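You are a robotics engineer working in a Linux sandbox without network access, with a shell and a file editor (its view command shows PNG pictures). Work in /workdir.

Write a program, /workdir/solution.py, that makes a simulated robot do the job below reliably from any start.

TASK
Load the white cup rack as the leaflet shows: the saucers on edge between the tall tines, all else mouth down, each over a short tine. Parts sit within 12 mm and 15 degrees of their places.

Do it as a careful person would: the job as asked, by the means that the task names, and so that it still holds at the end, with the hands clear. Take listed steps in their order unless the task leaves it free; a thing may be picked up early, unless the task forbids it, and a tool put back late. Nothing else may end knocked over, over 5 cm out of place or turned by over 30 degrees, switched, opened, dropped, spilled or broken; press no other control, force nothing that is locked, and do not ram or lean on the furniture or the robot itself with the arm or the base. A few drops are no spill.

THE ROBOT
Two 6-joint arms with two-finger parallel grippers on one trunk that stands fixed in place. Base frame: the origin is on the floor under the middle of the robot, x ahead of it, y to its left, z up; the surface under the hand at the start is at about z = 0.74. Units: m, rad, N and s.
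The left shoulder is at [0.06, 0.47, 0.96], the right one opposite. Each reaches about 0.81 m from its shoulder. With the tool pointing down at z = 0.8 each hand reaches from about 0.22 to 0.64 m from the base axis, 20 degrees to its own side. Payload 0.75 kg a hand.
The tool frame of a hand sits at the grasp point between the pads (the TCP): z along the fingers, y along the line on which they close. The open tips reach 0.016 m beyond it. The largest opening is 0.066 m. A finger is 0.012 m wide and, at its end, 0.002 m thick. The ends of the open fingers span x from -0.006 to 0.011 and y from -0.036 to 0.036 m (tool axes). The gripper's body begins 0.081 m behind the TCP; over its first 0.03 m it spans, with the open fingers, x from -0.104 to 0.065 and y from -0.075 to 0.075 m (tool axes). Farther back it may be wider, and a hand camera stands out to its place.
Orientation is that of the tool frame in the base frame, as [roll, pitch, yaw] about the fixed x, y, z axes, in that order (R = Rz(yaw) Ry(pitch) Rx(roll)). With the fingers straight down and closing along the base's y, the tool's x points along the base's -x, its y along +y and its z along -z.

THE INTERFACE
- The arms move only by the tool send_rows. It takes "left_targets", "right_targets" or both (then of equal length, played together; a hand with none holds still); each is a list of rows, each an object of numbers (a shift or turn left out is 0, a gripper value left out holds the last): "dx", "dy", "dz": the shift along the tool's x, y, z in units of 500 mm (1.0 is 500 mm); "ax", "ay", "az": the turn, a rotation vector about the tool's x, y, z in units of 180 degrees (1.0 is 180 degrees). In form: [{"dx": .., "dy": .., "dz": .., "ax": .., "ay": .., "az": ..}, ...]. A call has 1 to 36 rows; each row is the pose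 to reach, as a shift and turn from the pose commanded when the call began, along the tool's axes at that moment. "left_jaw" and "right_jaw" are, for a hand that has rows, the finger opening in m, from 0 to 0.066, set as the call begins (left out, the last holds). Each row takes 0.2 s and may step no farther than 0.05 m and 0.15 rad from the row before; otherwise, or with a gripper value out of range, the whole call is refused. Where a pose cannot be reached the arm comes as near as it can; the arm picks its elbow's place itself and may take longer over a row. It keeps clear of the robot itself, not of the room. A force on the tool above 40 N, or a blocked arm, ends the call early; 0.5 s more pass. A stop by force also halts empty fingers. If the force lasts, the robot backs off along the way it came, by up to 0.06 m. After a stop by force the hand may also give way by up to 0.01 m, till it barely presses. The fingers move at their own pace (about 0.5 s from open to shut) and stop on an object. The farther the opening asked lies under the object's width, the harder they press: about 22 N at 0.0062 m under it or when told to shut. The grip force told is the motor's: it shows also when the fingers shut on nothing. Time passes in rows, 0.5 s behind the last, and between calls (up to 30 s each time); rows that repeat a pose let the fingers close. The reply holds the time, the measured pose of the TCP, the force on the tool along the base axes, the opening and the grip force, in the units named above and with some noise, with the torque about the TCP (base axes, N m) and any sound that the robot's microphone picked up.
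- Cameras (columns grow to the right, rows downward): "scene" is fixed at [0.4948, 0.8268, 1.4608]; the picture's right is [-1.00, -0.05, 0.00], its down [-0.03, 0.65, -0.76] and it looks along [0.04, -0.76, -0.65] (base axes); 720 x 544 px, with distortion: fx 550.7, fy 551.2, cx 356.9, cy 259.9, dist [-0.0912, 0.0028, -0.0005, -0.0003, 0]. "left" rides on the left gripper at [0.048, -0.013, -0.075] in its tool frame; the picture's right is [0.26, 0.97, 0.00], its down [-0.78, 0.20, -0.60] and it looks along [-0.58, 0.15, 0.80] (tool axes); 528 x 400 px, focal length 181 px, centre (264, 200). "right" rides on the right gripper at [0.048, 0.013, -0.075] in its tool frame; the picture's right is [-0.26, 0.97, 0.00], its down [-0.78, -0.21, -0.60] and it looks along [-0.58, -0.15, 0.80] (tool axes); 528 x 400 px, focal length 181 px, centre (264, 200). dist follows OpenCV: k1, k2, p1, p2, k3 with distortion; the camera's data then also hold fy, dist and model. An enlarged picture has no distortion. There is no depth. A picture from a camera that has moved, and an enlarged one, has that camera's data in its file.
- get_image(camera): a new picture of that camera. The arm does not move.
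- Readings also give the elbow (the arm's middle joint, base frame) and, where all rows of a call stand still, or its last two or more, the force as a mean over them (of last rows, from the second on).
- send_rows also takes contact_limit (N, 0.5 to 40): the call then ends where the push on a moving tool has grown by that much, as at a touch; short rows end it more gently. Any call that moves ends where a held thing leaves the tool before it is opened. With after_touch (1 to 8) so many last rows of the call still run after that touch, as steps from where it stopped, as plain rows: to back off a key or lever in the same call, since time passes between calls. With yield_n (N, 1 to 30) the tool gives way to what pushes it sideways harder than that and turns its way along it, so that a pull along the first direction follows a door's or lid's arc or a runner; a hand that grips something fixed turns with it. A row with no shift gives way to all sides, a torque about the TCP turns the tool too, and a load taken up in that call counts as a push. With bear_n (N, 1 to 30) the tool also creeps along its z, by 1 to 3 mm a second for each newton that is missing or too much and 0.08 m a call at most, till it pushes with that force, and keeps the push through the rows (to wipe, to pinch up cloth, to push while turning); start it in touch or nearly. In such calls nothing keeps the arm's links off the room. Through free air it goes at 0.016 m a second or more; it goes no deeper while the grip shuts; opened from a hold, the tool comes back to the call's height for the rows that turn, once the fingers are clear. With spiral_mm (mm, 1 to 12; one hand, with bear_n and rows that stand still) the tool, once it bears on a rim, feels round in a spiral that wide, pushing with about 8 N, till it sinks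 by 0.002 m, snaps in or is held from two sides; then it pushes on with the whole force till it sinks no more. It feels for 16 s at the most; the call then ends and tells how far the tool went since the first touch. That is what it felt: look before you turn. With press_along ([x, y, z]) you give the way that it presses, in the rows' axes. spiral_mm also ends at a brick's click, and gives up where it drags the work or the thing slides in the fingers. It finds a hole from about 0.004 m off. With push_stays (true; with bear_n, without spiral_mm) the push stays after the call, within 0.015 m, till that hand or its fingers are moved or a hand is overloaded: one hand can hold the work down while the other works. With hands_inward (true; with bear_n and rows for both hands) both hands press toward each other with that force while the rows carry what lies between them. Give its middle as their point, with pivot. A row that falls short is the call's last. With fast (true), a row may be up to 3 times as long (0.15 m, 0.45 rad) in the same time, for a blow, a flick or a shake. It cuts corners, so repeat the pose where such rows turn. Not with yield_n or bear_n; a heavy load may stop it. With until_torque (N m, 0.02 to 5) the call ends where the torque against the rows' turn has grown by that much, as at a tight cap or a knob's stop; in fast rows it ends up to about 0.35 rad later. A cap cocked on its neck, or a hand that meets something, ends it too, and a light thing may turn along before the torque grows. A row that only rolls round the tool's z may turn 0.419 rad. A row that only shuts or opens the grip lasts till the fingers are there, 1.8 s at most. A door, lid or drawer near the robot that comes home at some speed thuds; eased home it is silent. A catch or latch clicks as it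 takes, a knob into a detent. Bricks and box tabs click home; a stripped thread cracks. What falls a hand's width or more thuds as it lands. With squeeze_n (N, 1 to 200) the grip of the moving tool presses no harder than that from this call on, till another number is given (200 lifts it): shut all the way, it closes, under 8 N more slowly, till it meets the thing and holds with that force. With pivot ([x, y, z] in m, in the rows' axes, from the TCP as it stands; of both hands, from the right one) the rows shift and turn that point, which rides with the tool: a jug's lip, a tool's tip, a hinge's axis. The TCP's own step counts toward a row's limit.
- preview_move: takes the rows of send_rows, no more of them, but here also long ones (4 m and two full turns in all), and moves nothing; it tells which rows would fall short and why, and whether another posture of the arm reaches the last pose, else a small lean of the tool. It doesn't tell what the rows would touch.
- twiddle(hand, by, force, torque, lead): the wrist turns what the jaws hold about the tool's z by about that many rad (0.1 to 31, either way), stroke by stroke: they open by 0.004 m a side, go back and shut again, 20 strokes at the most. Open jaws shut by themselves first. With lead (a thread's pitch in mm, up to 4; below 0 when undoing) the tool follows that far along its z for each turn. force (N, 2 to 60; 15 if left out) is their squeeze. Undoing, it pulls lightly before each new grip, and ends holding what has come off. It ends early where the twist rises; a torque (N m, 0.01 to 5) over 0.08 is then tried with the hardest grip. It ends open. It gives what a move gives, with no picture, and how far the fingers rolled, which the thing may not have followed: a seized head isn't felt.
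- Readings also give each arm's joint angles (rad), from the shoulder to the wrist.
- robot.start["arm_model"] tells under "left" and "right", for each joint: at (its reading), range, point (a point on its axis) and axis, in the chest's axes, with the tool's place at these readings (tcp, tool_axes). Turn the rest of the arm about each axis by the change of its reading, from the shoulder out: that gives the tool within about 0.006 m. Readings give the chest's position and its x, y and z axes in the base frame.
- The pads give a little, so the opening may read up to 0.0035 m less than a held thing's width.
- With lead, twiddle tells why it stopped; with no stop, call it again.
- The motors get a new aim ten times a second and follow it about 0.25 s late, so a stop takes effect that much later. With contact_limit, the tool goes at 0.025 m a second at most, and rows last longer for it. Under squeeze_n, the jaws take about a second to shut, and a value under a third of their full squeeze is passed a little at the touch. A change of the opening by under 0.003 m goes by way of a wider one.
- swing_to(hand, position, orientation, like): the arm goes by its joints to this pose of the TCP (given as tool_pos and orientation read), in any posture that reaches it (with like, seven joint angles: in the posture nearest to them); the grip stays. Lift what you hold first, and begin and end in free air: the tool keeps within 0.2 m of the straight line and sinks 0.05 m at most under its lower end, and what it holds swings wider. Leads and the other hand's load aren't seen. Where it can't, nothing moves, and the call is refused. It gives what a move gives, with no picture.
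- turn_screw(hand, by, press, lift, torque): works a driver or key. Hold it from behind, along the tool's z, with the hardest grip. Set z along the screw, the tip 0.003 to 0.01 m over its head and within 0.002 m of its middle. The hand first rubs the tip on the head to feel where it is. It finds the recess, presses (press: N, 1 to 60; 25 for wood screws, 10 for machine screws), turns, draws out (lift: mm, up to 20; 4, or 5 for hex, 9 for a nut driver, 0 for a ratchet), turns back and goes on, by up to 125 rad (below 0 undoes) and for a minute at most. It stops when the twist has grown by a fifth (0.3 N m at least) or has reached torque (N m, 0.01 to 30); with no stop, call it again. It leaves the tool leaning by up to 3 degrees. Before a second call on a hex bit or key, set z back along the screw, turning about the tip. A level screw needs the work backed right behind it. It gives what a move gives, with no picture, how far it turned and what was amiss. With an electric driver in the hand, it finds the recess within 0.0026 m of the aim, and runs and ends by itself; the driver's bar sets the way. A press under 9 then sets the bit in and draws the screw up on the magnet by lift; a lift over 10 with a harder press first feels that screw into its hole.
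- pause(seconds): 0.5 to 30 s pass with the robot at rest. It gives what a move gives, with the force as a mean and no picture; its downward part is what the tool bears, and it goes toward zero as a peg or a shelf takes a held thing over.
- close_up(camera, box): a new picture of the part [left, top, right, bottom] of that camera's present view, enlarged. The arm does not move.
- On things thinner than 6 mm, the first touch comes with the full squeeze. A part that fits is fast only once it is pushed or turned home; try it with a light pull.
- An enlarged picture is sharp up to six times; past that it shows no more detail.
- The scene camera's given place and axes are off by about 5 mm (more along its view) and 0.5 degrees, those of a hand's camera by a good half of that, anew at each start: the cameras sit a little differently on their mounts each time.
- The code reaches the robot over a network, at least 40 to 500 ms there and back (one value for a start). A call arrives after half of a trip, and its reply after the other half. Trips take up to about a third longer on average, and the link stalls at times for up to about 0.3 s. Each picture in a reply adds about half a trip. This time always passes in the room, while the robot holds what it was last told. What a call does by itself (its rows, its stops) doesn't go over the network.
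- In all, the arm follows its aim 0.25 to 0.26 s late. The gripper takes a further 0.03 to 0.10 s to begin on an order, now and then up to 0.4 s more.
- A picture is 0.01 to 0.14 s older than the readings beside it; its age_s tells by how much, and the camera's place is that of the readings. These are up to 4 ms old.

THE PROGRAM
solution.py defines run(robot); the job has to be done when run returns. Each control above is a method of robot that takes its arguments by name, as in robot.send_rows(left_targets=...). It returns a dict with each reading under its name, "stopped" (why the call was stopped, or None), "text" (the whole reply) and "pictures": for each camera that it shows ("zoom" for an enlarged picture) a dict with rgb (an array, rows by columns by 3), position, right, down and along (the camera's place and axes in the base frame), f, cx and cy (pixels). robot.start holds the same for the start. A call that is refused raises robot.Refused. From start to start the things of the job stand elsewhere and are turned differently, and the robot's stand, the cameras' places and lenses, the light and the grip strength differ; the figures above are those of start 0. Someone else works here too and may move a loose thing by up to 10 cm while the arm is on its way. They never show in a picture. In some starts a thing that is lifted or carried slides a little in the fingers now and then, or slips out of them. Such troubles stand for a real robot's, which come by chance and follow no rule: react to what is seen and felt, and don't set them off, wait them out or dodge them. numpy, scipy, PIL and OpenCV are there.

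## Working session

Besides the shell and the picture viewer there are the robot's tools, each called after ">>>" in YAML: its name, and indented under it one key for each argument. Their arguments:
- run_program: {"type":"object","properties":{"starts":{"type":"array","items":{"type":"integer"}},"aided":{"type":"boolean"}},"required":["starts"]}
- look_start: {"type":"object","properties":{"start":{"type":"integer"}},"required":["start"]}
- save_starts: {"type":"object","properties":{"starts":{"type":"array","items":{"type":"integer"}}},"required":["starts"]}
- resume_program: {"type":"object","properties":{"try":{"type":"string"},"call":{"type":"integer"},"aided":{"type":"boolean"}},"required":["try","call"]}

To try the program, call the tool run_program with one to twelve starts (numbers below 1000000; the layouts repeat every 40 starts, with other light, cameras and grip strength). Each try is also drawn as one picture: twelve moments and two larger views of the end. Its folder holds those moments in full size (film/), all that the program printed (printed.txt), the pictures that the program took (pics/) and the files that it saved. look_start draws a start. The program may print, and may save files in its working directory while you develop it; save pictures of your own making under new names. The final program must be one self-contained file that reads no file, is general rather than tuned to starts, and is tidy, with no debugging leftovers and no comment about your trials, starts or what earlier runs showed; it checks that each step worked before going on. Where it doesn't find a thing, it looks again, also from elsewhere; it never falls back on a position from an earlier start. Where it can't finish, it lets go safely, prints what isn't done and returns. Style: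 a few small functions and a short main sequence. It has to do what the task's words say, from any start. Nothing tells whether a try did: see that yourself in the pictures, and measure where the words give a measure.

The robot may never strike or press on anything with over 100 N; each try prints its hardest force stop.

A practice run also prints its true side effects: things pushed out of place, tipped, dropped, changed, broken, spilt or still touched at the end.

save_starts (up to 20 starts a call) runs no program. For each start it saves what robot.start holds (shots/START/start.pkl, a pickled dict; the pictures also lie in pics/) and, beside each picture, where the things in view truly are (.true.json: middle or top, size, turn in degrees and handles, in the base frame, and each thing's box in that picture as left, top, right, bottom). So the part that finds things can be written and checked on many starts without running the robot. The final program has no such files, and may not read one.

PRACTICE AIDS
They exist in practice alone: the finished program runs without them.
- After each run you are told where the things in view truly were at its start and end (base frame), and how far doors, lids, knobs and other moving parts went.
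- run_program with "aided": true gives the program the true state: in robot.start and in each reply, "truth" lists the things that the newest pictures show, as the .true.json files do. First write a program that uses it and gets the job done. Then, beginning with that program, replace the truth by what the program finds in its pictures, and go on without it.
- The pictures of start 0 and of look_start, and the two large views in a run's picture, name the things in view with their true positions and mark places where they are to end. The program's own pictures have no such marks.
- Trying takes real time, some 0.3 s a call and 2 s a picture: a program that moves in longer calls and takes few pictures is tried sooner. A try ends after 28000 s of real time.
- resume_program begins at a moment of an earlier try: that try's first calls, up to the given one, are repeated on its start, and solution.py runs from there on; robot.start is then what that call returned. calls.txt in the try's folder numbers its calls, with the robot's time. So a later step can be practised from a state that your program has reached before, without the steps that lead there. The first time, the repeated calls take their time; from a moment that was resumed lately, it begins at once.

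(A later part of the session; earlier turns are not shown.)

```bash
cd /workdir && ls && wc -l src/*.py && cat dev/mk.sh dev/full.py
```

```text
__pycache__
bak
dev
layouts.txt
pics
runs
shots
solution.py
src
start0
  126 src/10_geom.py
   51 src/20_view.py
   28 src/25_hand.py
  181 src/30_arm.py
  103 src/40_rack.py
   96 src/50_calib.py
   82 src/52_outline.py
  147 src/55_things.py
   82 src/58_fit.py
  128 src/60_cell.py
  102 src/70_plan.py
  157 src/80_moves.py
  118 src/90_main.py
 1401 total
#!/bin/bash
# usage: mk.sh experiment.py  -> solution.py = src modules + recorder + experiment
cd /workdir; cat src/[1-9]*.py dev/rec.py "$@" > solution.py; python3 -m py_compile solution.py && wc -l solution.py
run = recorded(run)
```

```bash
cd /workdir && cat src/10_geom.py src/20_view.py src/25_hand.py src/30_arm.py
```

```text
"""Load the cup rack: saucers into the slots, cups, glasses and egg cups mouth down over their tines."""
from contextlib import suppress
from functools import cache
from itertools import product

import cv2
import numpy as np
from scipy.optimize import least_squares
from scipy.spatial import cKDTree
from scipy.spatial.transform import Rotation

X, Y, Z = np.eye(3)


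class Trouble(Exception):
    """A step did not work."""


# ---------------------------------------------------------------- geometry; most of it works on stacks, too

def length(v):
    return np.linalg.norm(v, axis=-1)


def unit(v):
    return np.asarray(v) / length(v)[..., None]


def turn(vector):
    """Rotation matrix of a rotation vector."""
    vector = np.array(vector, float)
    return Rotation.from_rotvec(vector.reshape(-1, 3)).as_matrix().reshape(vector.shape + (3,))


def turn_of(matrix):
    return Rotation.from_matrix(matrix).as_rotvec()


def angle(a, b):
    return np.arccos(np.clip((unit(a) * unit(b)).sum(-1), -1, 1))


def pose(rotation, position=(0, 0, 0)):
    out = np.zeros(np.broadcast_shapes(np.shape(rotation)[:-2], np.shape(position)[:-1]) + (4, 4))
    out[..., :3, :3], out[..., :3, 3], out[..., 3, 3] = rotation, position, 1
    return out


def spun(axis, angles):
    """Poses turned about an axis."""
    return pose(turn(np.multiply.outer(angles, axis)))


def small(six):
    """Pose of a shift and a rotation vector."""
    return pose(turn(six[..., 3:]), six[..., :3])


def frame(position, z, y):
    """Pose with the given z axis and its y axis as near to y as can be."""
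    z, y = np.broadcast_arrays(unit(z), y)
    x = unit(np.cross(y, z))
    return pose(np.stack([x, np.cross(z, x), z], -1), position)


def moved(by):
    return pose(np.eye(3), by)


def shifted(where, by):
    return pose(where[..., :3, :3], where[..., :3, 3] + by)


def backed(tool, by):
    """A tool pose drawn back along its fingers."""
    return shifted(tool, -by * tool[..., :3, 2])


def apply(where, points):
    origin = where[..., :3, 3] if np.ndim(points) == 1 else where[..., None, :3, 3]
    return np.asarray(points) @ np.swapaxes(where[..., :3, :3], -1, -2) + origin


def inverse(where):
    return np.linalg.inv(where)


def between(a, b, step, step_turn):
    """Evenly spaced poses from a (left out) to b."""
    shift, spin = b[:3, 3] - a[:3, 3], turn_of(b[:3, :3] @ a[:3, :3].T)
    count = int(np.ceil(max(length(shift) / step, length(spin) / step_turn, 1)))
    share = np.arange(1, count + 1)[:, None] / count
    return pose(turn(spin * share) @ a[:3, :3], a[:3, 3] + shift * share)


def pairs(a, b):
    """Each pose of a times each of b."""
    return (np.reshape(a, (-1, 1, 4, 4)) @ np.reshape(b, (1, -1, 4, 4))).reshape(-1, 4, 4)


def grid(*values):
    return np.array(list(product(*values)), float)


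def shortfall(value, wanted):
    """A cost that is 0 from the wanted value up and 1 at a value of 0."""
    return np.maximum(0, 1 - value / wanted) ** 2


def circle(count):
    return np.arange(count) * 2 * np.pi / count


def ring(count):
    """Unit vectors round the z axis."""
    return np.column_stack([np.cos(circle(count)), np.sin(circle(count)), np.zeros(count)])


def segment(a, b, spacing):
    return np.linspace(a, b, int(length(np.subtract(b, a)) / spacing) + 2)


def box(low, high, spacing):
    """Points on the faces of a box."""
    points = grid(*(segment([a], [b], spacing)[:, 0] for a, b in zip(low, high)))
    return points[(np.isclose(points, low) | np.isclose(points, high)).any(1)]

# ---------------------------------------------------------------- pictures

class View:
    """A hand camera's picture and its pose: `told` as read, `pose` as believed."""

    def __init__(self, picture):
        self.rgb = picture["rgb"]
        self.focal, self.centre = picture["f"], np.array([picture["cx"], picture["cy"]])
        self.told = self.pose = frame(picture["position"], picture["along"], picture["down"])
        self.hidden, self.layers = np.zeros(self.rgb.shape[:2], bool), {}

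    def hide(self, parts):
        """Note the pixels that these convex parts may cover."""
        mask = self.hidden.astype(np.uint8)
        for part in parts:
            part = part[(part - self.pose[:3, 3]) @ self.pose[:3, 2] > 0.012]
            if len(part) > 2:
                hull = cv2.convexHull(self.project(part).round().astype(np.int32))
                cv2.fillConvexPoly(mask, hull, 1)
                cv2.polylines(mask, [hull], True, 1, int(self.focal / 30))
        self.hidden = mask > 0

    def project(self, points, camera=None):
        """Pixels of points; those behind the camera fall far outside the picture."""
        local = apply(inverse(self.pose if camera is None else camera), points)
        return self.centre + self.focal * local[..., :2] / np.maximum(local[..., 2:], 1e-4)

    def on_plane(self, pixels, height):
        """Where the rays of these pixels meet a level plane."""
        rays = np.column_stack([(pixels - self.centre) / self.focal, np.ones(len(pixels))]) @ self.pose[:3, :3].T
        return self.pose[:3, 3] + rays * (height - self.pose[2, 3]) / np.minimum(rays[:, 2:], -1e-3)

    def holds(self, pixels, margin=2):
        return ((pixels > margin) & (pixels < np.array(self.rgb.shape[1::-1]) - 1 - margin)).all(-1)

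    def scale(self, points):
        """Pixels per metre at these points."""
        return self.focal / np.maximum((points - self.pose[:3, 3]) @ self.pose[:3, 2], 0.02)

    def chroma(self, blur):
        """Logarithms of the red, green and blue layers."""
        return np.moveaxis(np.log(cv2.GaussianBlur(self.rgb.astype(np.float32), (0, 0), blur) + 8), 2, 0)


def sample(layers, pixels):
    """Values of a picture's layers at a table of pixels; NaN outside the picture."""
    parts = np.array_split(np.clip(pixels, -9, 9999).astype(np.float32), len(pixels) // 30000 + 1)
    values = np.vstack([cv2.remap(layers, part, None, cv2.INTER_LINEAR, borderValue=[np.nan] * 3) for part in parts])
    return values.reshape(pixels.shape[:2] + layers.shape[2:])


# ---------------------------------------------------------------- the gripper's shape

OPEN = 0.066
PAD = np.array([0.0025, 0, 0.008])  # middle of the pads in the tool's frame
FINGER = np.array([[16, -3, 8, 0, 2.5], [0, -6, 11, 0.5, 9], [-20, -13, 17, 2, 19], [-40, -22, 27, 3, 29],
                   [-50, -26, 31, 4, 30], [-76, -19, 22, 6, 28]]) / 1000  # z, x from and to, y inside and outside
BODY_BOXES = np.array([[[-22, -77, -102], [24, 77, -77]], [[24, -26, -94], [58, 26, -73]],
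                       [[-36, -24, -230], [24, 24, -102]], [[-111, -22, -142], [-36, 22, -96]]]) / 1000
BODY = [box(low, high, 0.013) for low, high in BODY_BOXES]


def finger_points():
    """Points on the surface of a finger whose inner face lies at y = 0."""
    points = []
    for z in np.r_[np.arange(0.016, -0.03, -0.005), np.arange(-0.036, -0.077, -0.008)]:
        left, right, inner, outer = (np.interp(-z, -FINGER[:, 0], column) for column in FINGER.T[1:])
        corners = np.array([[left, inner, z], [right, inner, z], [right, outer, z], [left, outer, z]])
        points += [segment(a, b, 0.007)[1:] for a, b in zip(corners, np.roll(corners, 1, 0))]
    return np.vstack(points)


FINGER_POINTS = finger_points()


def gripper(opening):
    """Points on each of the gripper's convex parts, the fingers first."""
    return [(FINGER_POINTS + Y * opening / 2) * [1, side, 1] for side in (1, -1)] + BODY

# ---------------------------------------------------------------- arms

UPPER_ARM, FOREARM, HAND, ELBOW_BEND = 0.30594, 0.3, 0.1997, 0.1974
PLAY = np.array([0.002, 0.0, 0.0075, 0.003, 0.004, 0.003])  # by which friction holds each joint back
FOREARM_POINTS = box([-0.03, -0.04, -FOREARM], [0.03, 0.04, 0.02], 0.03)
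NIMBLE = np.array([1, 0, 1, 1, 1, 1])
BLOCKED = 0.007  # a hand that stays farther from its goal, and gets no nearer, has met something
JOINT_STEP = np.array([0.06, 0.06, 0.08, 0.12, 0.12, 0.13])


class Arm:
    """One arm. Its poses are true ones: the joint readings corrected by the calibrated offsets."""

    def __init__(self, robot, side, both):
        self.robot, self.side, self.sign, self.both = robot, side, 1 if side == "left" else -1, both
        model = robot.start["arm_model"][side]
        self.shoulder = np.add(robot.start["chest position"], model["point"][1])
        self.range = np.delete(model["range"], 2, 0)
        self.limits = self.range + [0.12, -0.12]
        self.limits[1, 1] = self.range[1, 1]
        self.limits[2, 0], self.limits[4] = 0.42, (0.25, 1.9)  # neither a straight elbow nor a straight wrist
        self.offset, self.load = np.zeros(6), None
        self.read(robot.start)
        self.start_anew(astray=False)
        self.wide = View(robot.start["pictures"][side])
        self.told_mount = self.mount = inverse(self.forward(self.reading)) @ self.wide.told

    def wrist(self, q):
        waist = shifted(spun(Z, -self.sign * q[..., 0]), self.shoulder)
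        elbow = waist @ spun(Y, q[..., 1] + ELBOW_BEND) @ moved(UPPER_ARM * Z)
        return elbow @ spun(Y, q[..., 2] - ELBOW_BEND) @ moved(FOREARM * Z) @ spun(Z, -self.sign * q[..., 3])

    def forward(self, q):
        """Tool pose at these joint angles."""
        return backed(self.wrist(q) @ spun(Y, q[..., 4]) @ spun(Z, -self.sign * q[..., 5]), -HAND)

    def points(self, q, opening, load=None):
        """Points on the gripper, the thing in it and the forearm at these joint angles."""
        hand = np.vstack(gripper(opening) + ([apply(load.grip, load.kind.surface)] if load else []))
        return np.concatenate([apply(self.forward(q), hand), apply(self.wrist(q), FOREARM_POINTS)], -2)

    def solve(self, tool):
        """Joint angles for a tool pose, the elbow up and the wrist bent the usual way."""
        wrist = backed(tool, HAND)[..., :3, 3] - self.shoulder
        far, heading, slope = length(wrist), np.arctan2(wrist[..., 1], wrist[..., 0]), angle(wrist, Z)
        upper = slope - np.arccos(np.clip((UPPER_ARM ** 2 + far ** 2 - FOREARM ** 2) / (2 * UPPER_ARM * far), -1, 1))
        lower = slope + np.arccos(np.clip((FOREARM ** 2 + far ** 2 - UPPER_ARM ** 2) / (2 * FOREARM * far), -1, 1))
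        m = spun(Y, -lower) @ spun(Z, -heading) @ tool
        return np.stack([-self.sign * heading, upper - ELBOW_BEND, lower - upper + ELBOW_BEND,
                         -self.sign * np.arctan2(m[..., 1, 2], m[..., 0, 2]), np.arccos(m[..., 2, 2].clip(-1, 1)),
                         -self.sign * np.arctan2(m[..., 2, 1], -m[..., 2, 0])], -1)

    def ease(self, *tools):
        """By how much the joints keep off their limits on a short way through these poses; below 0 if they do not."""
        q = np.array([self.solve(tool) for tool in tools])
        room = np.minimum(q - self.limits[:, 0], self.limits[:, 1] - q).min((0, -1))
        return np.where(np.ptp(q, axis=0).max(-1) < 1.5, room, -1)

    def read(self, reply):
        self.reply, self.width = reply, reply[self.side + "_width"]
        self.reading = np.delete(reply[self.side + "_joint angles"], 2)

    def start_anew(self, astray):
        """Take the present posture for the commanded one; `astray` tells that this is only a guess."""
        self.wish, self.aim, self.way, self.trim = self.joints, self.reading.copy(), np.zeros(6), np.zeros(6)
        self.astray = astray

    def confirm_aim(self):
        """Name the commanded pose outright, so that the robot and this program agree on it again."""
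        tool = self.forward(self.aim)
        with suppress(self.robot.Refused):
            self.robot.swing_to(hand=self.side, position=tool[:3, 3].tolist(), like=np.insert(self.aim, 2, 0).tolist(),
                                orientation=Rotation.from_matrix(tool[:3, :3]).as_euler("xyz").tolist())
            self.astray = False

    @property
    def joints(self):
        return self.reading + self.offset

    @property
    def pose(self):
        return self.forward(self.joints)

    def lead(self, q):
        """The command that brings the joints to q: it leads them on their present way, most when lifting."""
        reach = length((self.forward(q)[:3, 3] - self.shoulder)[:2])
        aim = q - self.offset + self.trim + PLAY * self.way
        aim[1:3] += [-0.009 - 0.06 * reach if self.way[1] < 0 else -0.006, -0.005]
        aim[2] = max(aim[2], 0.3)
        return aim.clip(*(self.range + [0.003, -0.003]).T)

    def follow(self, path, jaw=None, shoulder=None):
        """Send the arm along these true joint angles; `shoulder` is a command for that joint to keep."""
        poses, last = [self.forward(self.aim)], self.joints
        for q in path:
            moving = np.abs(q - last) > 0.004
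            self.way, last = np.where(moving, np.sign(q - last), self.way), np.where(moving, q, last)
            self.wish, self.aim = q, self.lead(q)
            self.aim[1] = self.aim[1] if shoulder is None else shoulder
            poses += list(between(poses[-1], self.forward(self.aim), 0.048, 0.145))
        self.send(poses + poses[-1:], jaw)

    def send(self, poses, jaw=None):
        """Command these poses; the first is the one commanded last."""
        for first in range(0, len(poses) - 1, 36):
            steps = inverse(poses[first]) @ poses[first + 1:first + 37]
            rows = [dict(zip(("dx", "dy", "dz", "ax", "ay", "az"), row))
                    for row in np.column_stack([steps[:, :3, 3] / 0.5, turn_of(steps[:, :3, :3]) / np.pi]).tolist()]
            order = {self.side + "_targets": rows} | ({} if jaw is None else {self.side + "_jaw": float(jaw)})
            reply = self.robot.send_rows(**order)
            for arm in self.both:
                arm.read(reply)
            if reply["stopped"] or "out of reach" in reply["text"]:
                for arm in self.both if reply["stopped"] else [self]:
                    arm.start_anew(astray=True)
                raise Trouble(f"the {self.side} arm did not finish a move: {reply['stopped'] or 'out of reach'}")

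    def line(self, *goals):
        """Move the tool straight from pose to pose."""
        legs = [between(start, goal, 0.015, 0.06) for start, goal in zip((self.pose, *goals), goals)]
        self.follow(self.solve(np.vstack(legs)))

    def swing(self, *postures, jaw=None):
        """Move joint by joint through these postures."""
        self.trim = np.zeros(6)
        self.follow(joint_path(self.joints, *postures), jaw)

    def miss(self, goal):
        return goal[:3, 3] - self.pose[:3, 3]

    def settle(self, goal, within):
        """Correct what is left of a move, with all joints but the sticky shoulder; False if the hand is held back."""
        def misses(change):
            tool = self.forward(self.joints + NIMBLE * change)
            return np.r_[tool[:3, 3] - goal[:3, 3], 0.05 * turn_of(tool[:3, :3] @ goal[:3, :3].T), 0.02 * change]

        for patience in (1, 1, 1, 2, 2):
            before, shoulder = self.miss(goal), self.aim[1]
            if length(before / within) < patience:
                break
            self.trim += 0.7 * NIMBLE * (self.wish - self.joints).clip(-0.03, 0.03)
            self.follow([self.joints + NIMBLE * least_squares(misses, np.zeros(6), max_nfev=5).x], shoulder=shoulder)
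            left = self.miss(goal) @ unit(before)
            if left > BLOCKED and left > 0.8 * length(before):
                return False
        return length(self.miss(goal)) < 2 * BLOCKED

    def jaw(self, opening, rest=4):
        self.send([self.forward(self.aim)] * (rest + 1), opening)

    def camera(self, view, offset=None, mount=None):
        """True pose of the hand's camera when a picture was taken."""
        q = self.solve(view.told @ inverse(self.told_mount))
        return self.forward(q + (self.offset if offset is None else offset)) @ (self.mount if mount is None else mount)

    def look(self, at=None):
        """A picture of the hand's camera; enlarged to the part that shows some points, if these are given."""
        if at is None:
            view = View(self.robot.get_image(camera=self.side)["pictures"][self.side])
        else:
            pixels, full = self.wide.project(at, self.pose @ self.mount), np.array(self.wide.rgb.shape[1::-1])
            size = full * np.clip((np.ptp(pixels, axis=0) / full).max(), 0.25, 0.7)
            corner = np.clip((pixels.min(0) + pixels.max(0) - size) / 2, 0, full - size)
            reply = self.robot.close_up(camera=self.side, box=np.r_[corner, corner + size].tolist())
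            view = View(reply["pictures"]["zoom"])
        view.pose = self.camera(view)
        view.hide([apply(view.pose @ inverse(self.mount), part) for part in gripper(self.width)[:3]])
        return view


def both_arms(robot):
    arms = []
    arms += [Arm(robot, side, arms) for side in ("left", "right")]
    return arms


def joint_path(*postures):
    """Small, even steps of the joints from the first posture (left out) through the others."""
    return np.vstack([np.linspace(a, b, int(np.abs((b - a) / JOINT_STEP).max()) + 2)[1:]
                      for a, b in zip(postures, postures[1:])])
```

```bash
cd /workdir && cat src/40_rack.py src/50_calib.py src/52_outline.py src/55_things.py
```

```text
# ---------------------------------------------------------------- the rack as a measuring rule

MAT, WIRE = 0.748, 0.004  # the mat's height; a wire's thickness
HANDLE = np.array([-0.1415, 0, 0.056])
SLOTS = 12.5 + 45 * np.arange(4)


def rack_points(wires, spacing):
    """Points along wires given by their ends in millimetres, and the wires' directions there."""
    lines = [segment(a, b, spacing) for a, b in np.array(wires) / 1000]
    return np.vstack(lines), np.vstack([[unit(line[-1] - line[0])] * len(line) for line in lines])


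FLOOR = [((16.5 * i, -175, 6), (16.5 * i, 175, 6)) for i in range(-8, 9)]
FLOOR += [((-130, 45.5 * i, 2), (130, 45.5 * i, 2)) for i in range(-4, 5)]
RIMS = [((-134, y, z), (134, y, z)) for y in (-186.3, 186.3) for z in (28, 52)]
RIMS += [((x, -180, z), (x, 180, z)) for x in (-140.2, 140.2) for z in (28, 52)]
TALL_TINES = [((x, y + side, 30), (x, y + side, 86)) for x in (49.5, 99) for y in SLOTS for side in (-10.1, 10.1)]
SHORT_TINES = [((x, y, 6), (x, y, 43)) for x in (-99, -33, 33, 99) for y in (-142, -65, 53.5, 141.5) if min(x, y) < 0]
RAILS = [((x, -5, 22), (x, 165, 22)) for x in (39, 110)] + [((-140, -68, 59), (-140, 68, 59))]
WIRES, WIRE_WAYS = rack_points(FLOOR + RIMS + TALL_TINES, 0.0085)
RACK = rack_points(FLOOR + RIMS + TALL_TINES + SHORT_TINES + RAILS, 0.004)[0]


def match_wires(view, camera, search):
    """Wire points seen within `search` metres of where a camera at that pose in the rack's frame expects them.

    Gives their indices, their pixels, the wires' normals in the picture and the wires' widths there."""
    pixels = view.project(WIRES, camera)
    index = np.flatnonzero(view.holds(pixels, 4))
    if not len(index):
        return [], None, None, None
    points, pixels = WIRES[index], pixels[index]
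    sideways = unit(np.cross(WIRE_WAYS[index], points - camera[:3, 3]))
    normals = unit(view.project(points + WIRE_WAYS[index] * 1e-3, camera) - pixels + 1e-9)[:, ::-1] * [1, -1]
    widths = np.abs(((view.project(points + sideways * WIRE, camera) - pixels) * normals).sum(1))[:, None]
    steps = np.linspace(-1, 1, 41) * search / WIRE * widths
    white = view.rgb.min(2).astype(np.float32)
    left, *core, right = [sample(white, pixels[:, None] + normals[:, None] * (steps + o)[..., None])
                          for o in (-np.maximum(0.9 * widths, 2), -0.3 * widths, 0.3 * widths,
                                    np.maximum(0.9 * widths, 2))]
    ridge = np.nan_to_num(np.mean(core, 0) - (left + right) / 2)
    rows, best = np.arange(len(index)), ridge.argmax(1)
    clear = (ridge - 0.2 * np.minimum(left, right) - 0.6 * np.abs(left - right))[rows, best] > 6
    good = clear & (best > 0) & (best < 40)
    return index[good], (pixels + normals * steps[rows, best][:, None])[good], normals[good], widths[good, 0]


def fit_rack(view, camera, searches=(0.006, 0.004, 0.0025)):
    """Refine a camera's pose in the rack's frame; also gives how many wire points agree."""
    for search in searches:
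        index, pixels, normals, widths = match_wires(view, camera, search)
        if len(index) < 40:
            return camera, 0

        def misses(d):
            off = ((view.project(WIRES[index], camera @ small(d)) - pixels) * normals).sum(1)
            return np.r_[off * WIRE / widths, 0.1 * d[:3]] * 1000

        fit = least_squares(misses, np.zeros(6), loss="cauchy", f_scale=150 * search, x_scale=0.01, max_nfev=10)
        camera = camera @ small(fit.x)
    return camera, (np.abs(fit.fun[:-3]) < 0.8).sum()


def handle_blobs(view):
    """Pixels of the largest blue patches, the bluest first; one of them may be the rack's handle."""
    red, green, blue = view.chroma(0.7)
    for level in (0.6, 0.42, 0.25):
        mask = (blue - red > level) & (blue - green > level / 2) & (blue > 3.8)
        _, labels, stats, _ = cv2.connectedComponentsWithStats(mask.astype(np.uint8))
        largest = 1 + np.argsort(-stats[1:, cv2.CC_STAT_AREA])[:3]
        yield from (np.argwhere(labels == i)[:, ::-1] for i in largest if stats[i, cv2.CC_STAT_AREA] > 40)


def rack_by_handle(view, blob):
    """Rough pose of the rack if this patch is its handle, else None."""
    points = view.on_plane(blob, MAT + HANDLE[2])
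    _, _, (along, across) = np.linalg.svd(points[:, :2] - points[:, :2].mean(0), full_matrices=False)
    span = points[:, :2] @ along
    if not 0.1 < np.ptp(span) < 0.19:
        return None
    middle = along * (span.min() + span.max()) / 2 + across * np.median(points[:, :2] @ across)
    return frame(np.r_[middle, MAT + HANDLE[2]], Z, np.r_[along * np.sign(along[1]), 0]) @ moved(-HANDLE)


def lock_rack(view):
    """The camera's pose in the rack's frame, sought round the handle; and how many wire points agree."""
    lines = cv2.morphologyEx(view.rgb.min(2), cv2.MORPH_TOPHAT, np.ones((9, 9), np.uint8)).clip(0, 80)
    lines = lines.astype(np.float32)
    lines = cv2.GaussianBlur(lines, (0, 0), 1.0) - 0.8 * cv2.GaussianBlur(lines, (0, 0), 5)
    trials = grid(*[np.linspace(-1, 1, 9)] * 4) * [0.1, 0.1, 0.06, 0.12]
    spins, fits = turn(trials[:, :3]), [(None, 0)]
    for rack in (rack_by_handle(view, blob) for blob in handle_blobs(view)):
        if rack is None or max(agreed for _, agreed in fits) > 300:
            continue
        camera = inverse(rack) @ view.pose
        seen = (WIRES[::5] - HANDLE) @ spins + (HANDLE - camera[:3, 3]) * (1 + trials[:, 3, None, None])
        score = np.nansum(sample(lines, view.project(seen, pose(camera[:3, :3]))), 1)
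        for best in np.argsort(-score)[:3]:
            place = HANDLE + spins[best] @ (camera[:3, 3] - HANDLE) * (1 + trials[best, 3])
            fits.append(fit_rack(view, pose(spins[best] @ camera[:3, :3], place), (0.008, 0.006, 0.004, 0.0025)))
    return max(fits, key=lambda fit: fit[1])

# ---------------------------------------------------------------- calibration

MARKS = grid((-0.12, 0.12), (-0.16, 0.16), [0.02])
DOUBT = np.r_[[0.05] * 6, 0.003, 0.003, 0.008, [0.006] * 3]  # of the joints' offsets and the camera's mount


def resting(arm):
    return frame([0.3, arm.sign * 0.4, 1.06], -Z, Y)


def gazes(arm, target, distances, slopes):
    """Reachable tool poses from which the camera sees a point clear of its own fingers."""
    distance, slope, around, roll = grid(distances, np.radians(slopes), circle(16), circle(12)).T
    eyes = shifted(spun(Z, around) @ spun(Y, -np.pi / 2 - slope) @ spun(Z, roll), target)
    tools = backed(eyes, distance[:, None]) @ spun(Y, 0.1) @ moved(-arm.mount[:3, 3])
    return tools[arm.ease(tools) > 0.1]


def most_varied(postures, count):
    """Some of the postures, as far apart as can be."""
    scaled = postures / (postures.std(0) + 0.05)
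    chosen = [length(scaled - scaled.mean(0)).argmin()]
    while len(chosen) < count:
        chosen.append(length(scaled[:, None] - scaled[chosen]).min(1).argmax())
    return sorted(postures[chosen], key=lambda q: q[5])


def fit_arms(arms, rack, sights):
    """Fit both arms' offsets, their cameras' mounts and the rack's place to each arm's (view, camera in rack).

    Gives the rack's pose and how many of each arm's views agree with the fit."""
    def unpack(x):
        own = {arm: (d[:6], arm.told_mount @ small(d[6:])) for arm, d in zip(arms, x[:24].reshape(2, 12) * DOUBT)}
        return own, pose(turn(x[27] * Z), [x[24], x[25], MAT + 0.003 * x[26]])

    def misses(x):
        own, place = unpack(x)
        racks = [arm.forward(joints[arm] + own[arm][0]) @ own[arm][1] @ seen[arm] for arm in arms]
        return [(apply(inverse(place) @ each, MARKS) - MARKS) * 1000 for each in racks]

    if min(len(each) for each in sights.values()) < 3:
        return rack, [0, 0]
    joints = {arm: arm.solve([view.told for view, _ in sights[arm]] @ inverse(arm.told_mount)) for arm in arms}
    seen = {arm: inverse([camera for _, camera in sights[arm]]) for arm in arms}
    x = np.r_[np.zeros(24), rack[:2, 3], 0, turn_of(rack[:3, :3])[2]]
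    for tolerance in (8, 3, 1.5):
        x = least_squares(lambda x: np.r_[np.vstack(misses(x)).ravel(), 0.7 * x[:24], x[26]], x, loss="cauchy",
                          f_scale=tolerance, x_scale="jac", max_nfev=12).x
    own, rack = unpack(x)
    for arm in arms:
        arm.offset, arm.mount = own[arm]
    return rack, [(np.abs(each).max((1, 2)) < 4).sum() for each in misses(x)]


def find_rack(arms):
    """Look for the rack from one place after another; gives its rough pose."""
    for (x, y, z), arm in product([(0.31, 0.1, 1.07), (0.42, 0.2, 1.06), (0.36, 0.3, 1.15)], arms):
        arm.swing(arm.solve(frame([x, arm.sign * y, z], -Z, Y)))
        view = arm.look()
        arm.swing(arm.solve(resting(arm)))
        camera, agreed = lock_rack(view)
        if agreed > 250:
            rack = view.pose @ inverse(camera)
            return pose(turn(turn_of(rack[:3, :3])[2] * Z), np.r_[rack[:2, 3], MAT])
    raise Trouble("the rack was not found")


def look_round(arm, rack, count):
    """Pictures of the rack from many postures, all well above the table."""
    tools = gazes(arm, apply(rack, [-0.04, 0, 0]), (0.32, 0.39, 0.46), (35, 50, 65, 80))
    views = []
    for posture in most_varied(arm.solve(tools[(tools[:, 2, 3] > 0.99) & (tools[:, 1, 3] > -0.35)]), count):
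        arm.swing(posture)
        views.append(arm.look())
    arm.swing(arm.solve(resting(arm)))
    return views


def calibrate(arms):
    """Learn how the arms truly stand by looking at the rack; gives the rack's pose and the pictures."""
    for arm in arms:
        arm.swing(arm.solve(resting(arm)), jaw=OPEN)
        arm.confirm_aim()
    rack = find_rack(arms)
    for count in (12, 18, 24):
        views = {arm: look_round(arm, rack, count) for arm in arms}
        for sight in (lambda view: lock_rack(view), lambda view: fit_rack(view, inverse(rack) @ view.pose)):
            fits = {arm: [(view, *sight(view)) for view in views[arm]] for arm in arms}
            rack, agreeing = fit_arms(arms, rack, {arm: [fit[:2] for fit in fits[arm] if fit[2] > 250] for arm in arms})
            for arm in arms:
                for view in views[arm]:
                    view.pose = arm.camera(view)
        if min(agreeing) >= 8:
            return rack, sum(views.values(), [])
    raise Trouble("the arms could not be calibrated on the rack")

# ---------------------------------------------------------------- colours and outlines

FINE = 0.004  # a search that reaches no farther from an outline looks at it closely


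def teal(red, green, blue):
    return [(0.6 * green + 0.4 * blue - red).clip(-0.05, 0.55) / 0.25]


def yellow(red, green, blue):
    return [(0.3 * red + 0.7 * green - blue).clip(0.3, 1.4) / 0.4]


def edgy(*layers):
    """How clear an edge runs through a pixel, as a vector at twice the angle of its normal."""
    slopes = sum((cv2.Sobel(layer, -1, 1, 0) + 1j * cv2.Sobel(layer, -1, 0, 1)) ** 2 for layer in layers) / 192
    slopes /= 0.5 * np.abs(slopes) + cv2.GaussianBlur(np.abs(slopes), (0, 0), 3) + 0.015 ** 2
    return [slopes.real, slopes.imag]


def white(red, green, blue):
    return [np.minimum(red, blue) / 0.4]


def glassy(red, green, blue):
    """The glass's faint tint as it shows on grey and on wood, and how much like wood a pixel is."""
    on_grey = green - 0.6 * red - 0.4 * blue
    gaudy = cv2.dilate(np.uint8(on_grey > 0.22), np.ones((7, 7))) > 0
    return np.where(gaudy, np.nan, [on_grey / 0.03, (0.5 * green + 0.25 * blue - red) / 0.08, red - blue])


def paper(red, green, blue):
    return [cv2.morphologyEx(blue, cv2.MORPH_CLOSE, np.ones((5, 5))) / 0.3]


def tint(view, colour, blur):
    """Layers that tell how much each pixel has of a colour, in units of a clear contrast."""
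    if (colour, blur) not in view.layers:
        layers = np.dstack(colour(*view.chroma(0.6)))
        known = np.float32(~view.hidden & np.isfinite(layers[..., 0]))[..., None]
        soft = cv2.GaussianBlur(np.dstack([np.nan_to_num(layers) * known, known]).astype(np.float32), (0, 0), blur)
        view.layers[colour, blur] = soft[..., :-1] / np.where(soft[..., -1:] > 0.7, soft[..., -1:], np.nan)
    return view.layers[colour, blur]


def samples(reach):
    return 24 if reach > FINE else 48


class Outline:
    """Evenly spaced pixels round a convex body at each of some poses, and the outward normals there."""

    def __init__(self, view, hull, poses, reach):
        self.view, self.reach, self.scale = view, reach, view.scale(poses[:, :3, 3])[:, None, None]
        self.blur = np.clip(round(0.3 * reach * np.median(self.scale)), 0.6, 6)
        count, pixels = samples(reach), view.project(apply(poses, hull)).astype(np.float32)
        outmost = (np.float32(ring(count * 2 // 3)[:, :2]) @ pixels.swapaxes(1, 2)).argmax(2)
        corners = np.take_along_axis(pixels, np.c_[outmost, outmost[:, 0]][..., None], 1)
        way = np.cumsum(length(np.diff(corners, axis=1, prepend=corners[:, :1])) + 1e-3, 1, float)
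        rows = 2 * np.arange(len(poses))[:, None]
        points = np.interp(rows + np.arange(count) / count, (rows + way / way[:, -1:]).flat, (corners @ [1, 1j]).flat)
        normals = np.exp(1j * np.angle(np.roll(points, -1, 1) - np.roll(points, 1, 1))) * -1j
        self.pixels, self.normals = (np.stack([each.real, each.imag], -1) for each in (points, normals))

    def beside(self, colour, by):
        """A colour's layers so many metres outside the outline; inside it, if that is below 0."""
        pixels = self.pixels + np.sign(by) * self.normals * np.maximum(abs(by) * self.scale, 0.8)
        return np.moveaxis(sample(tint(self.view, colour, self.blur), pixels), 2, 0)

    def contrast(self, colour, inside=1, outside=1):
        """How much more of a colour there is inside than outside, looking no farther than so many metres."""
        return (self.beside(colour, -min(self.reach, inside)) - self.beside(colour, min(self.reach, outside)))[0]

    def edge(self):
        """How much more of an edge of any colours runs along it than beside it."""
        ridge = self.beside(edgy, 0) - (self.beside(edgy, -self.reach) + self.beside(edgy, self.reach)) / 2
        return np.hypot(1, self.blur) * ((ridge[0] - 1j * ridge[1]) * (self.normals @ [1, 1j]) ** 2).real

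    def faces(self, directions):
        """Which of its bits face this way in the picture."""
        return (self.normals * directions[:, None]).sum(2) > 0

# ---------------------------------------------------------------- the things

SLOPE = 0.215  # of a saucer's rim


class Leaflet:
    """The board that leans behind the rack; its frame lies at the middle of its foot."""
    hull = apply(spun(Y, 0.495), grid([0], (-0.21, 0.21), (0, 0.303)))
    surface = apply(spun(Y, 0.495), box([0, -0.21, 0], [0.012, 0.21, 0.303], 0.006))

    @staticmethod
    def votes(view, poses, reach):
        return Outline(view, Leaflet.hull, poses, reach).contrast(paper)


class Kind:
    """A sort of thing, round about the z axis of its frame, which points from its middle to its mouth.

    `grips` are tool poses in that frame and `grip_costs` tell how poor they are. `places` are its poses in the rack,
    `way_in` the shifts from a place through which it is lowered there. `rests` are the ways in which it may stand or
    lie: poses, by how much these may be turned, and how likely that is."""

    def __init__(self, name, colour, profile, places, pads, costs):
        self.name, self.colour, self.places = name, colour, places
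        self.radii, self.heights = np.array(profile).T / 1000
        self.radius, self.height = self.radii.max(), np.ptp(self.heights)
        self.hull = np.vstack([ring(24) * r + Z * h for r, h in zip(self.radii, self.heights)])
        corners = np.column_stack([np.r_[0, self.radii, 0], np.pad(self.heights, 1, "edge")])
        section = np.vstack([segment(a, b, 0.006)[1:] for a, b in zip(corners, corners[1:])])
        self.surface = np.vstack([ring(int(r / 0.0009) + 1) * r + Z * h for r, h in section])
        self.grips, self.grip_costs = pairs(pads, spun(Z, [0, np.pi]) @ moved(-PAD)), np.repeat(costs, 2)

    def set_down(self, poses):
        """These poses, raised till the thing rests on the plane z = 0."""
        return shifted(poses, np.outer(-apply(poses, self.hull)[..., 2].min(1), Z))


class Beaker(Kind):
    """Held across its body, from any side and at one of three heights."""
    step, opening, narrowest, seen = 0.01, OPEN, 0.025, 0.3
    rests = [(spun(Y, [0]), 0, 0.04), (spun(Y, [np.pi]), 0, -0.02)] + [
        (spun(Z, headings) @ spun(Y, 1.47), 0.3 * Z, 0) for headings in circle(12).reshape(4, 3)]
    way_in = [(0, 0, 0.075), (0, 0, 0.03), (0, 0, 0.001)]

    def __init__(self, name, colour, profile, heights, tines):
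        places = [frame([x / 1000, y / 1000, 0.008 + profile[-1][1] / 1000], -Z, Y) for x, y in tines]
        slant, height = grid(np.linspace(0, np.pi, 13), heights).T
        pads = frame(np.outer(height / 1000, Z), -Z, Y) @ spun(Y, slant)
        beyond = (heights[1] - height) * np.cos(slant)
        super().__init__(name, colour, profile, places, pads, 0.3 * (height != heights[1]) + 0.05 * beyond.clip(0))
        self.release = 2 * self.radius + 0.004

    def contrast(self, outline):
        return outline.contrast(self.colour)

    def votes(self, view, poses, reach):
        outline = Outline(view, self.hull, poses, reach)
        return np.hstack([self.contrast(outline)] + ([outline.edge()] if reach <= FINE else []))

    def well_held(self, width, grip):
        return abs(width - 2 * np.interp(apply(inverse(grip), PAD)[2], self.heights, self.radii) - 0.001) < 0.006

    @staticmethod
    def seated(grips):
        """Poses in the tool's frame as the fingers set them: in their middle and square to them."""
        return frame(grips[..., :3, 3] * (X + Z), grips[..., :3, 2] * (X + Z), grips[..., :3, 1])


class Glass(Beaker):
    """Its hollow shows through it, above a thick foot."""
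    seen = 0.42
    hollow = np.vstack([ring(24) * 0.0145 - 0.0195 * Z, ring(24) * 0.021 + 0.03 * Z])

    def votes(self, view, poses, reach):
        inner = [self.contrast(Outline(view, self.hollow, poses, reach))] if reach <= FINE else []
        return np.hstack([super().votes(view, poses, reach), *inner])

    def contrast(self, outline):
        inside, outside = outline.beside(glassy, -outline.reach), outline.beside(glassy, outline.reach)
        on_grey, on_wood, woodier = inside - outside
        return np.where((outside[2] > 0.37) & (woodier > -0.4), on_wood, on_grey)


class Saucer(Kind):
    """Pinched at its sloping rim. It is white but for the rim's edge and a band round its well."""
    step, opening, narrowest, release, seen = 0.005, 0.022, 0.002, 0.016, 0.3
    well, foot = ring(24) * 0.0445 + 0.0043 * Z, ring(24) * 0.025 - 0.007 * Z
    rests = [(spun(Z, [0, -0.2, 0.2]) @ spun(X, np.pi / 2), 0.07, 0)]
    way_in = [(0, 0.006, 0.09), (0, 0.006, 0.058), (0, -0.002, 0.046), (0, -0.002, 0.025), (0, 0, 0.001)]
    pinch = frame([0.041, 0, 0.0016], [-1, 0, -SLOPE], Z)

    def __init__(self):
        slant = np.radians(np.arange(-45, 46, 15))
        super().__init__("saucer", teal, [(30, -7), (57.5, 4), (57.5, 7)],
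                         [frame([0.0743, y / 1000, 0.069], -Y, X) for y in SLOTS], self.pinch @ spun(Y, slant),
                         1.5 * slant ** 2)

    def votes(self, view, poses, reach):
        middle, axis = poses[:, :3, 3], poses[:, :3, 2]
        sight = unit(view.pose[:3, 3] - middle - 0.007 * axis)
        front = (sight * axis).sum(1, keepdims=True)
        near = view.project(middle + 0.1 * (sight - front * axis)) - view.project(middle)
        rim, whole, inner = (Outline(view, hull, poses, reach) for hull in (
            self.hull[24:], self.hull, self.well if np.median(front) > 0 else self.foot))
        votes = [(2 * rim.contrast(teal, inside=0.0015), rim.faces(near) | (front > 0.1)),
                 (-inner.contrast(teal, outside=0.003), front > 0.25)]
        if reach > FINE:
            votes += [(whole.contrast(white), ~whole.faces(near) & (front < 0))]
        else:
            votes += [(whole.edge(), True), (inner.edge(), front < -0.5)]
        return np.hstack([np.where(shown, vote, np.nan) for vote, shown in votes])

    def set_down(self, poses):
        return shifted(super().set_down(poses), 0.005 * Z)  # the stand holds it off the mat

    def well_held(self, width, grip):
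        return 0.003 < width < 0.0053  # on the foot the fingers stay farther apart

    @staticmethod
    def seated(grips):
        """Poses in the tool's frame as the fingers set them: the rim's slope flat between the pads."""
        inward, up = (grips[..., :3, 3] - PAD) * (X + Z), np.sign(grips[..., 1:2, 2]) * Y
        return frame(PAD + inward + 0.0068 * up, up - SLOPE * unit(inward), grips[..., :3, 1])


SAUCER = Saucer()
CUP = Beaker("espresso cup", teal, [(21, -27), (25.5, 0), (27.5, 27)], (-10, 2, 14), grid((-33, -99), (53.5, 141.5)))
GLASS = Glass("shot glass", glassy, [(16.8, -30), (23, 30)], (-13, 0, 13), grid((99, 33), (-65, -142)))
EGG_CUP = Beaker("egg cup", yellow, [(18.4, -22), (23.4, 22)], (-8, 1, 10), grid((-33, -99), (-65, -142)))
NEIGHBOURS = {SAUCER: [CUP], GLASS: [EGG_CUP]}
KINDS = SAUCER, CUP, GLASS, EGG_CUP  # in the leaflet's order


class Thing:
    """One thing: its pose, and its pose in the tool's frame while it is held."""

    def __init__(self, kind, where, seen):
        self.kind, self.pose, self.seen, self.grip, self.loaded = kind, where, seen, None, False

    @property
    def middle(self):
        return self.pose[:3, 3]

    @property
    def underside(self):
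        return apply(self.pose, self.kind.hull)[:, 2].min()
```

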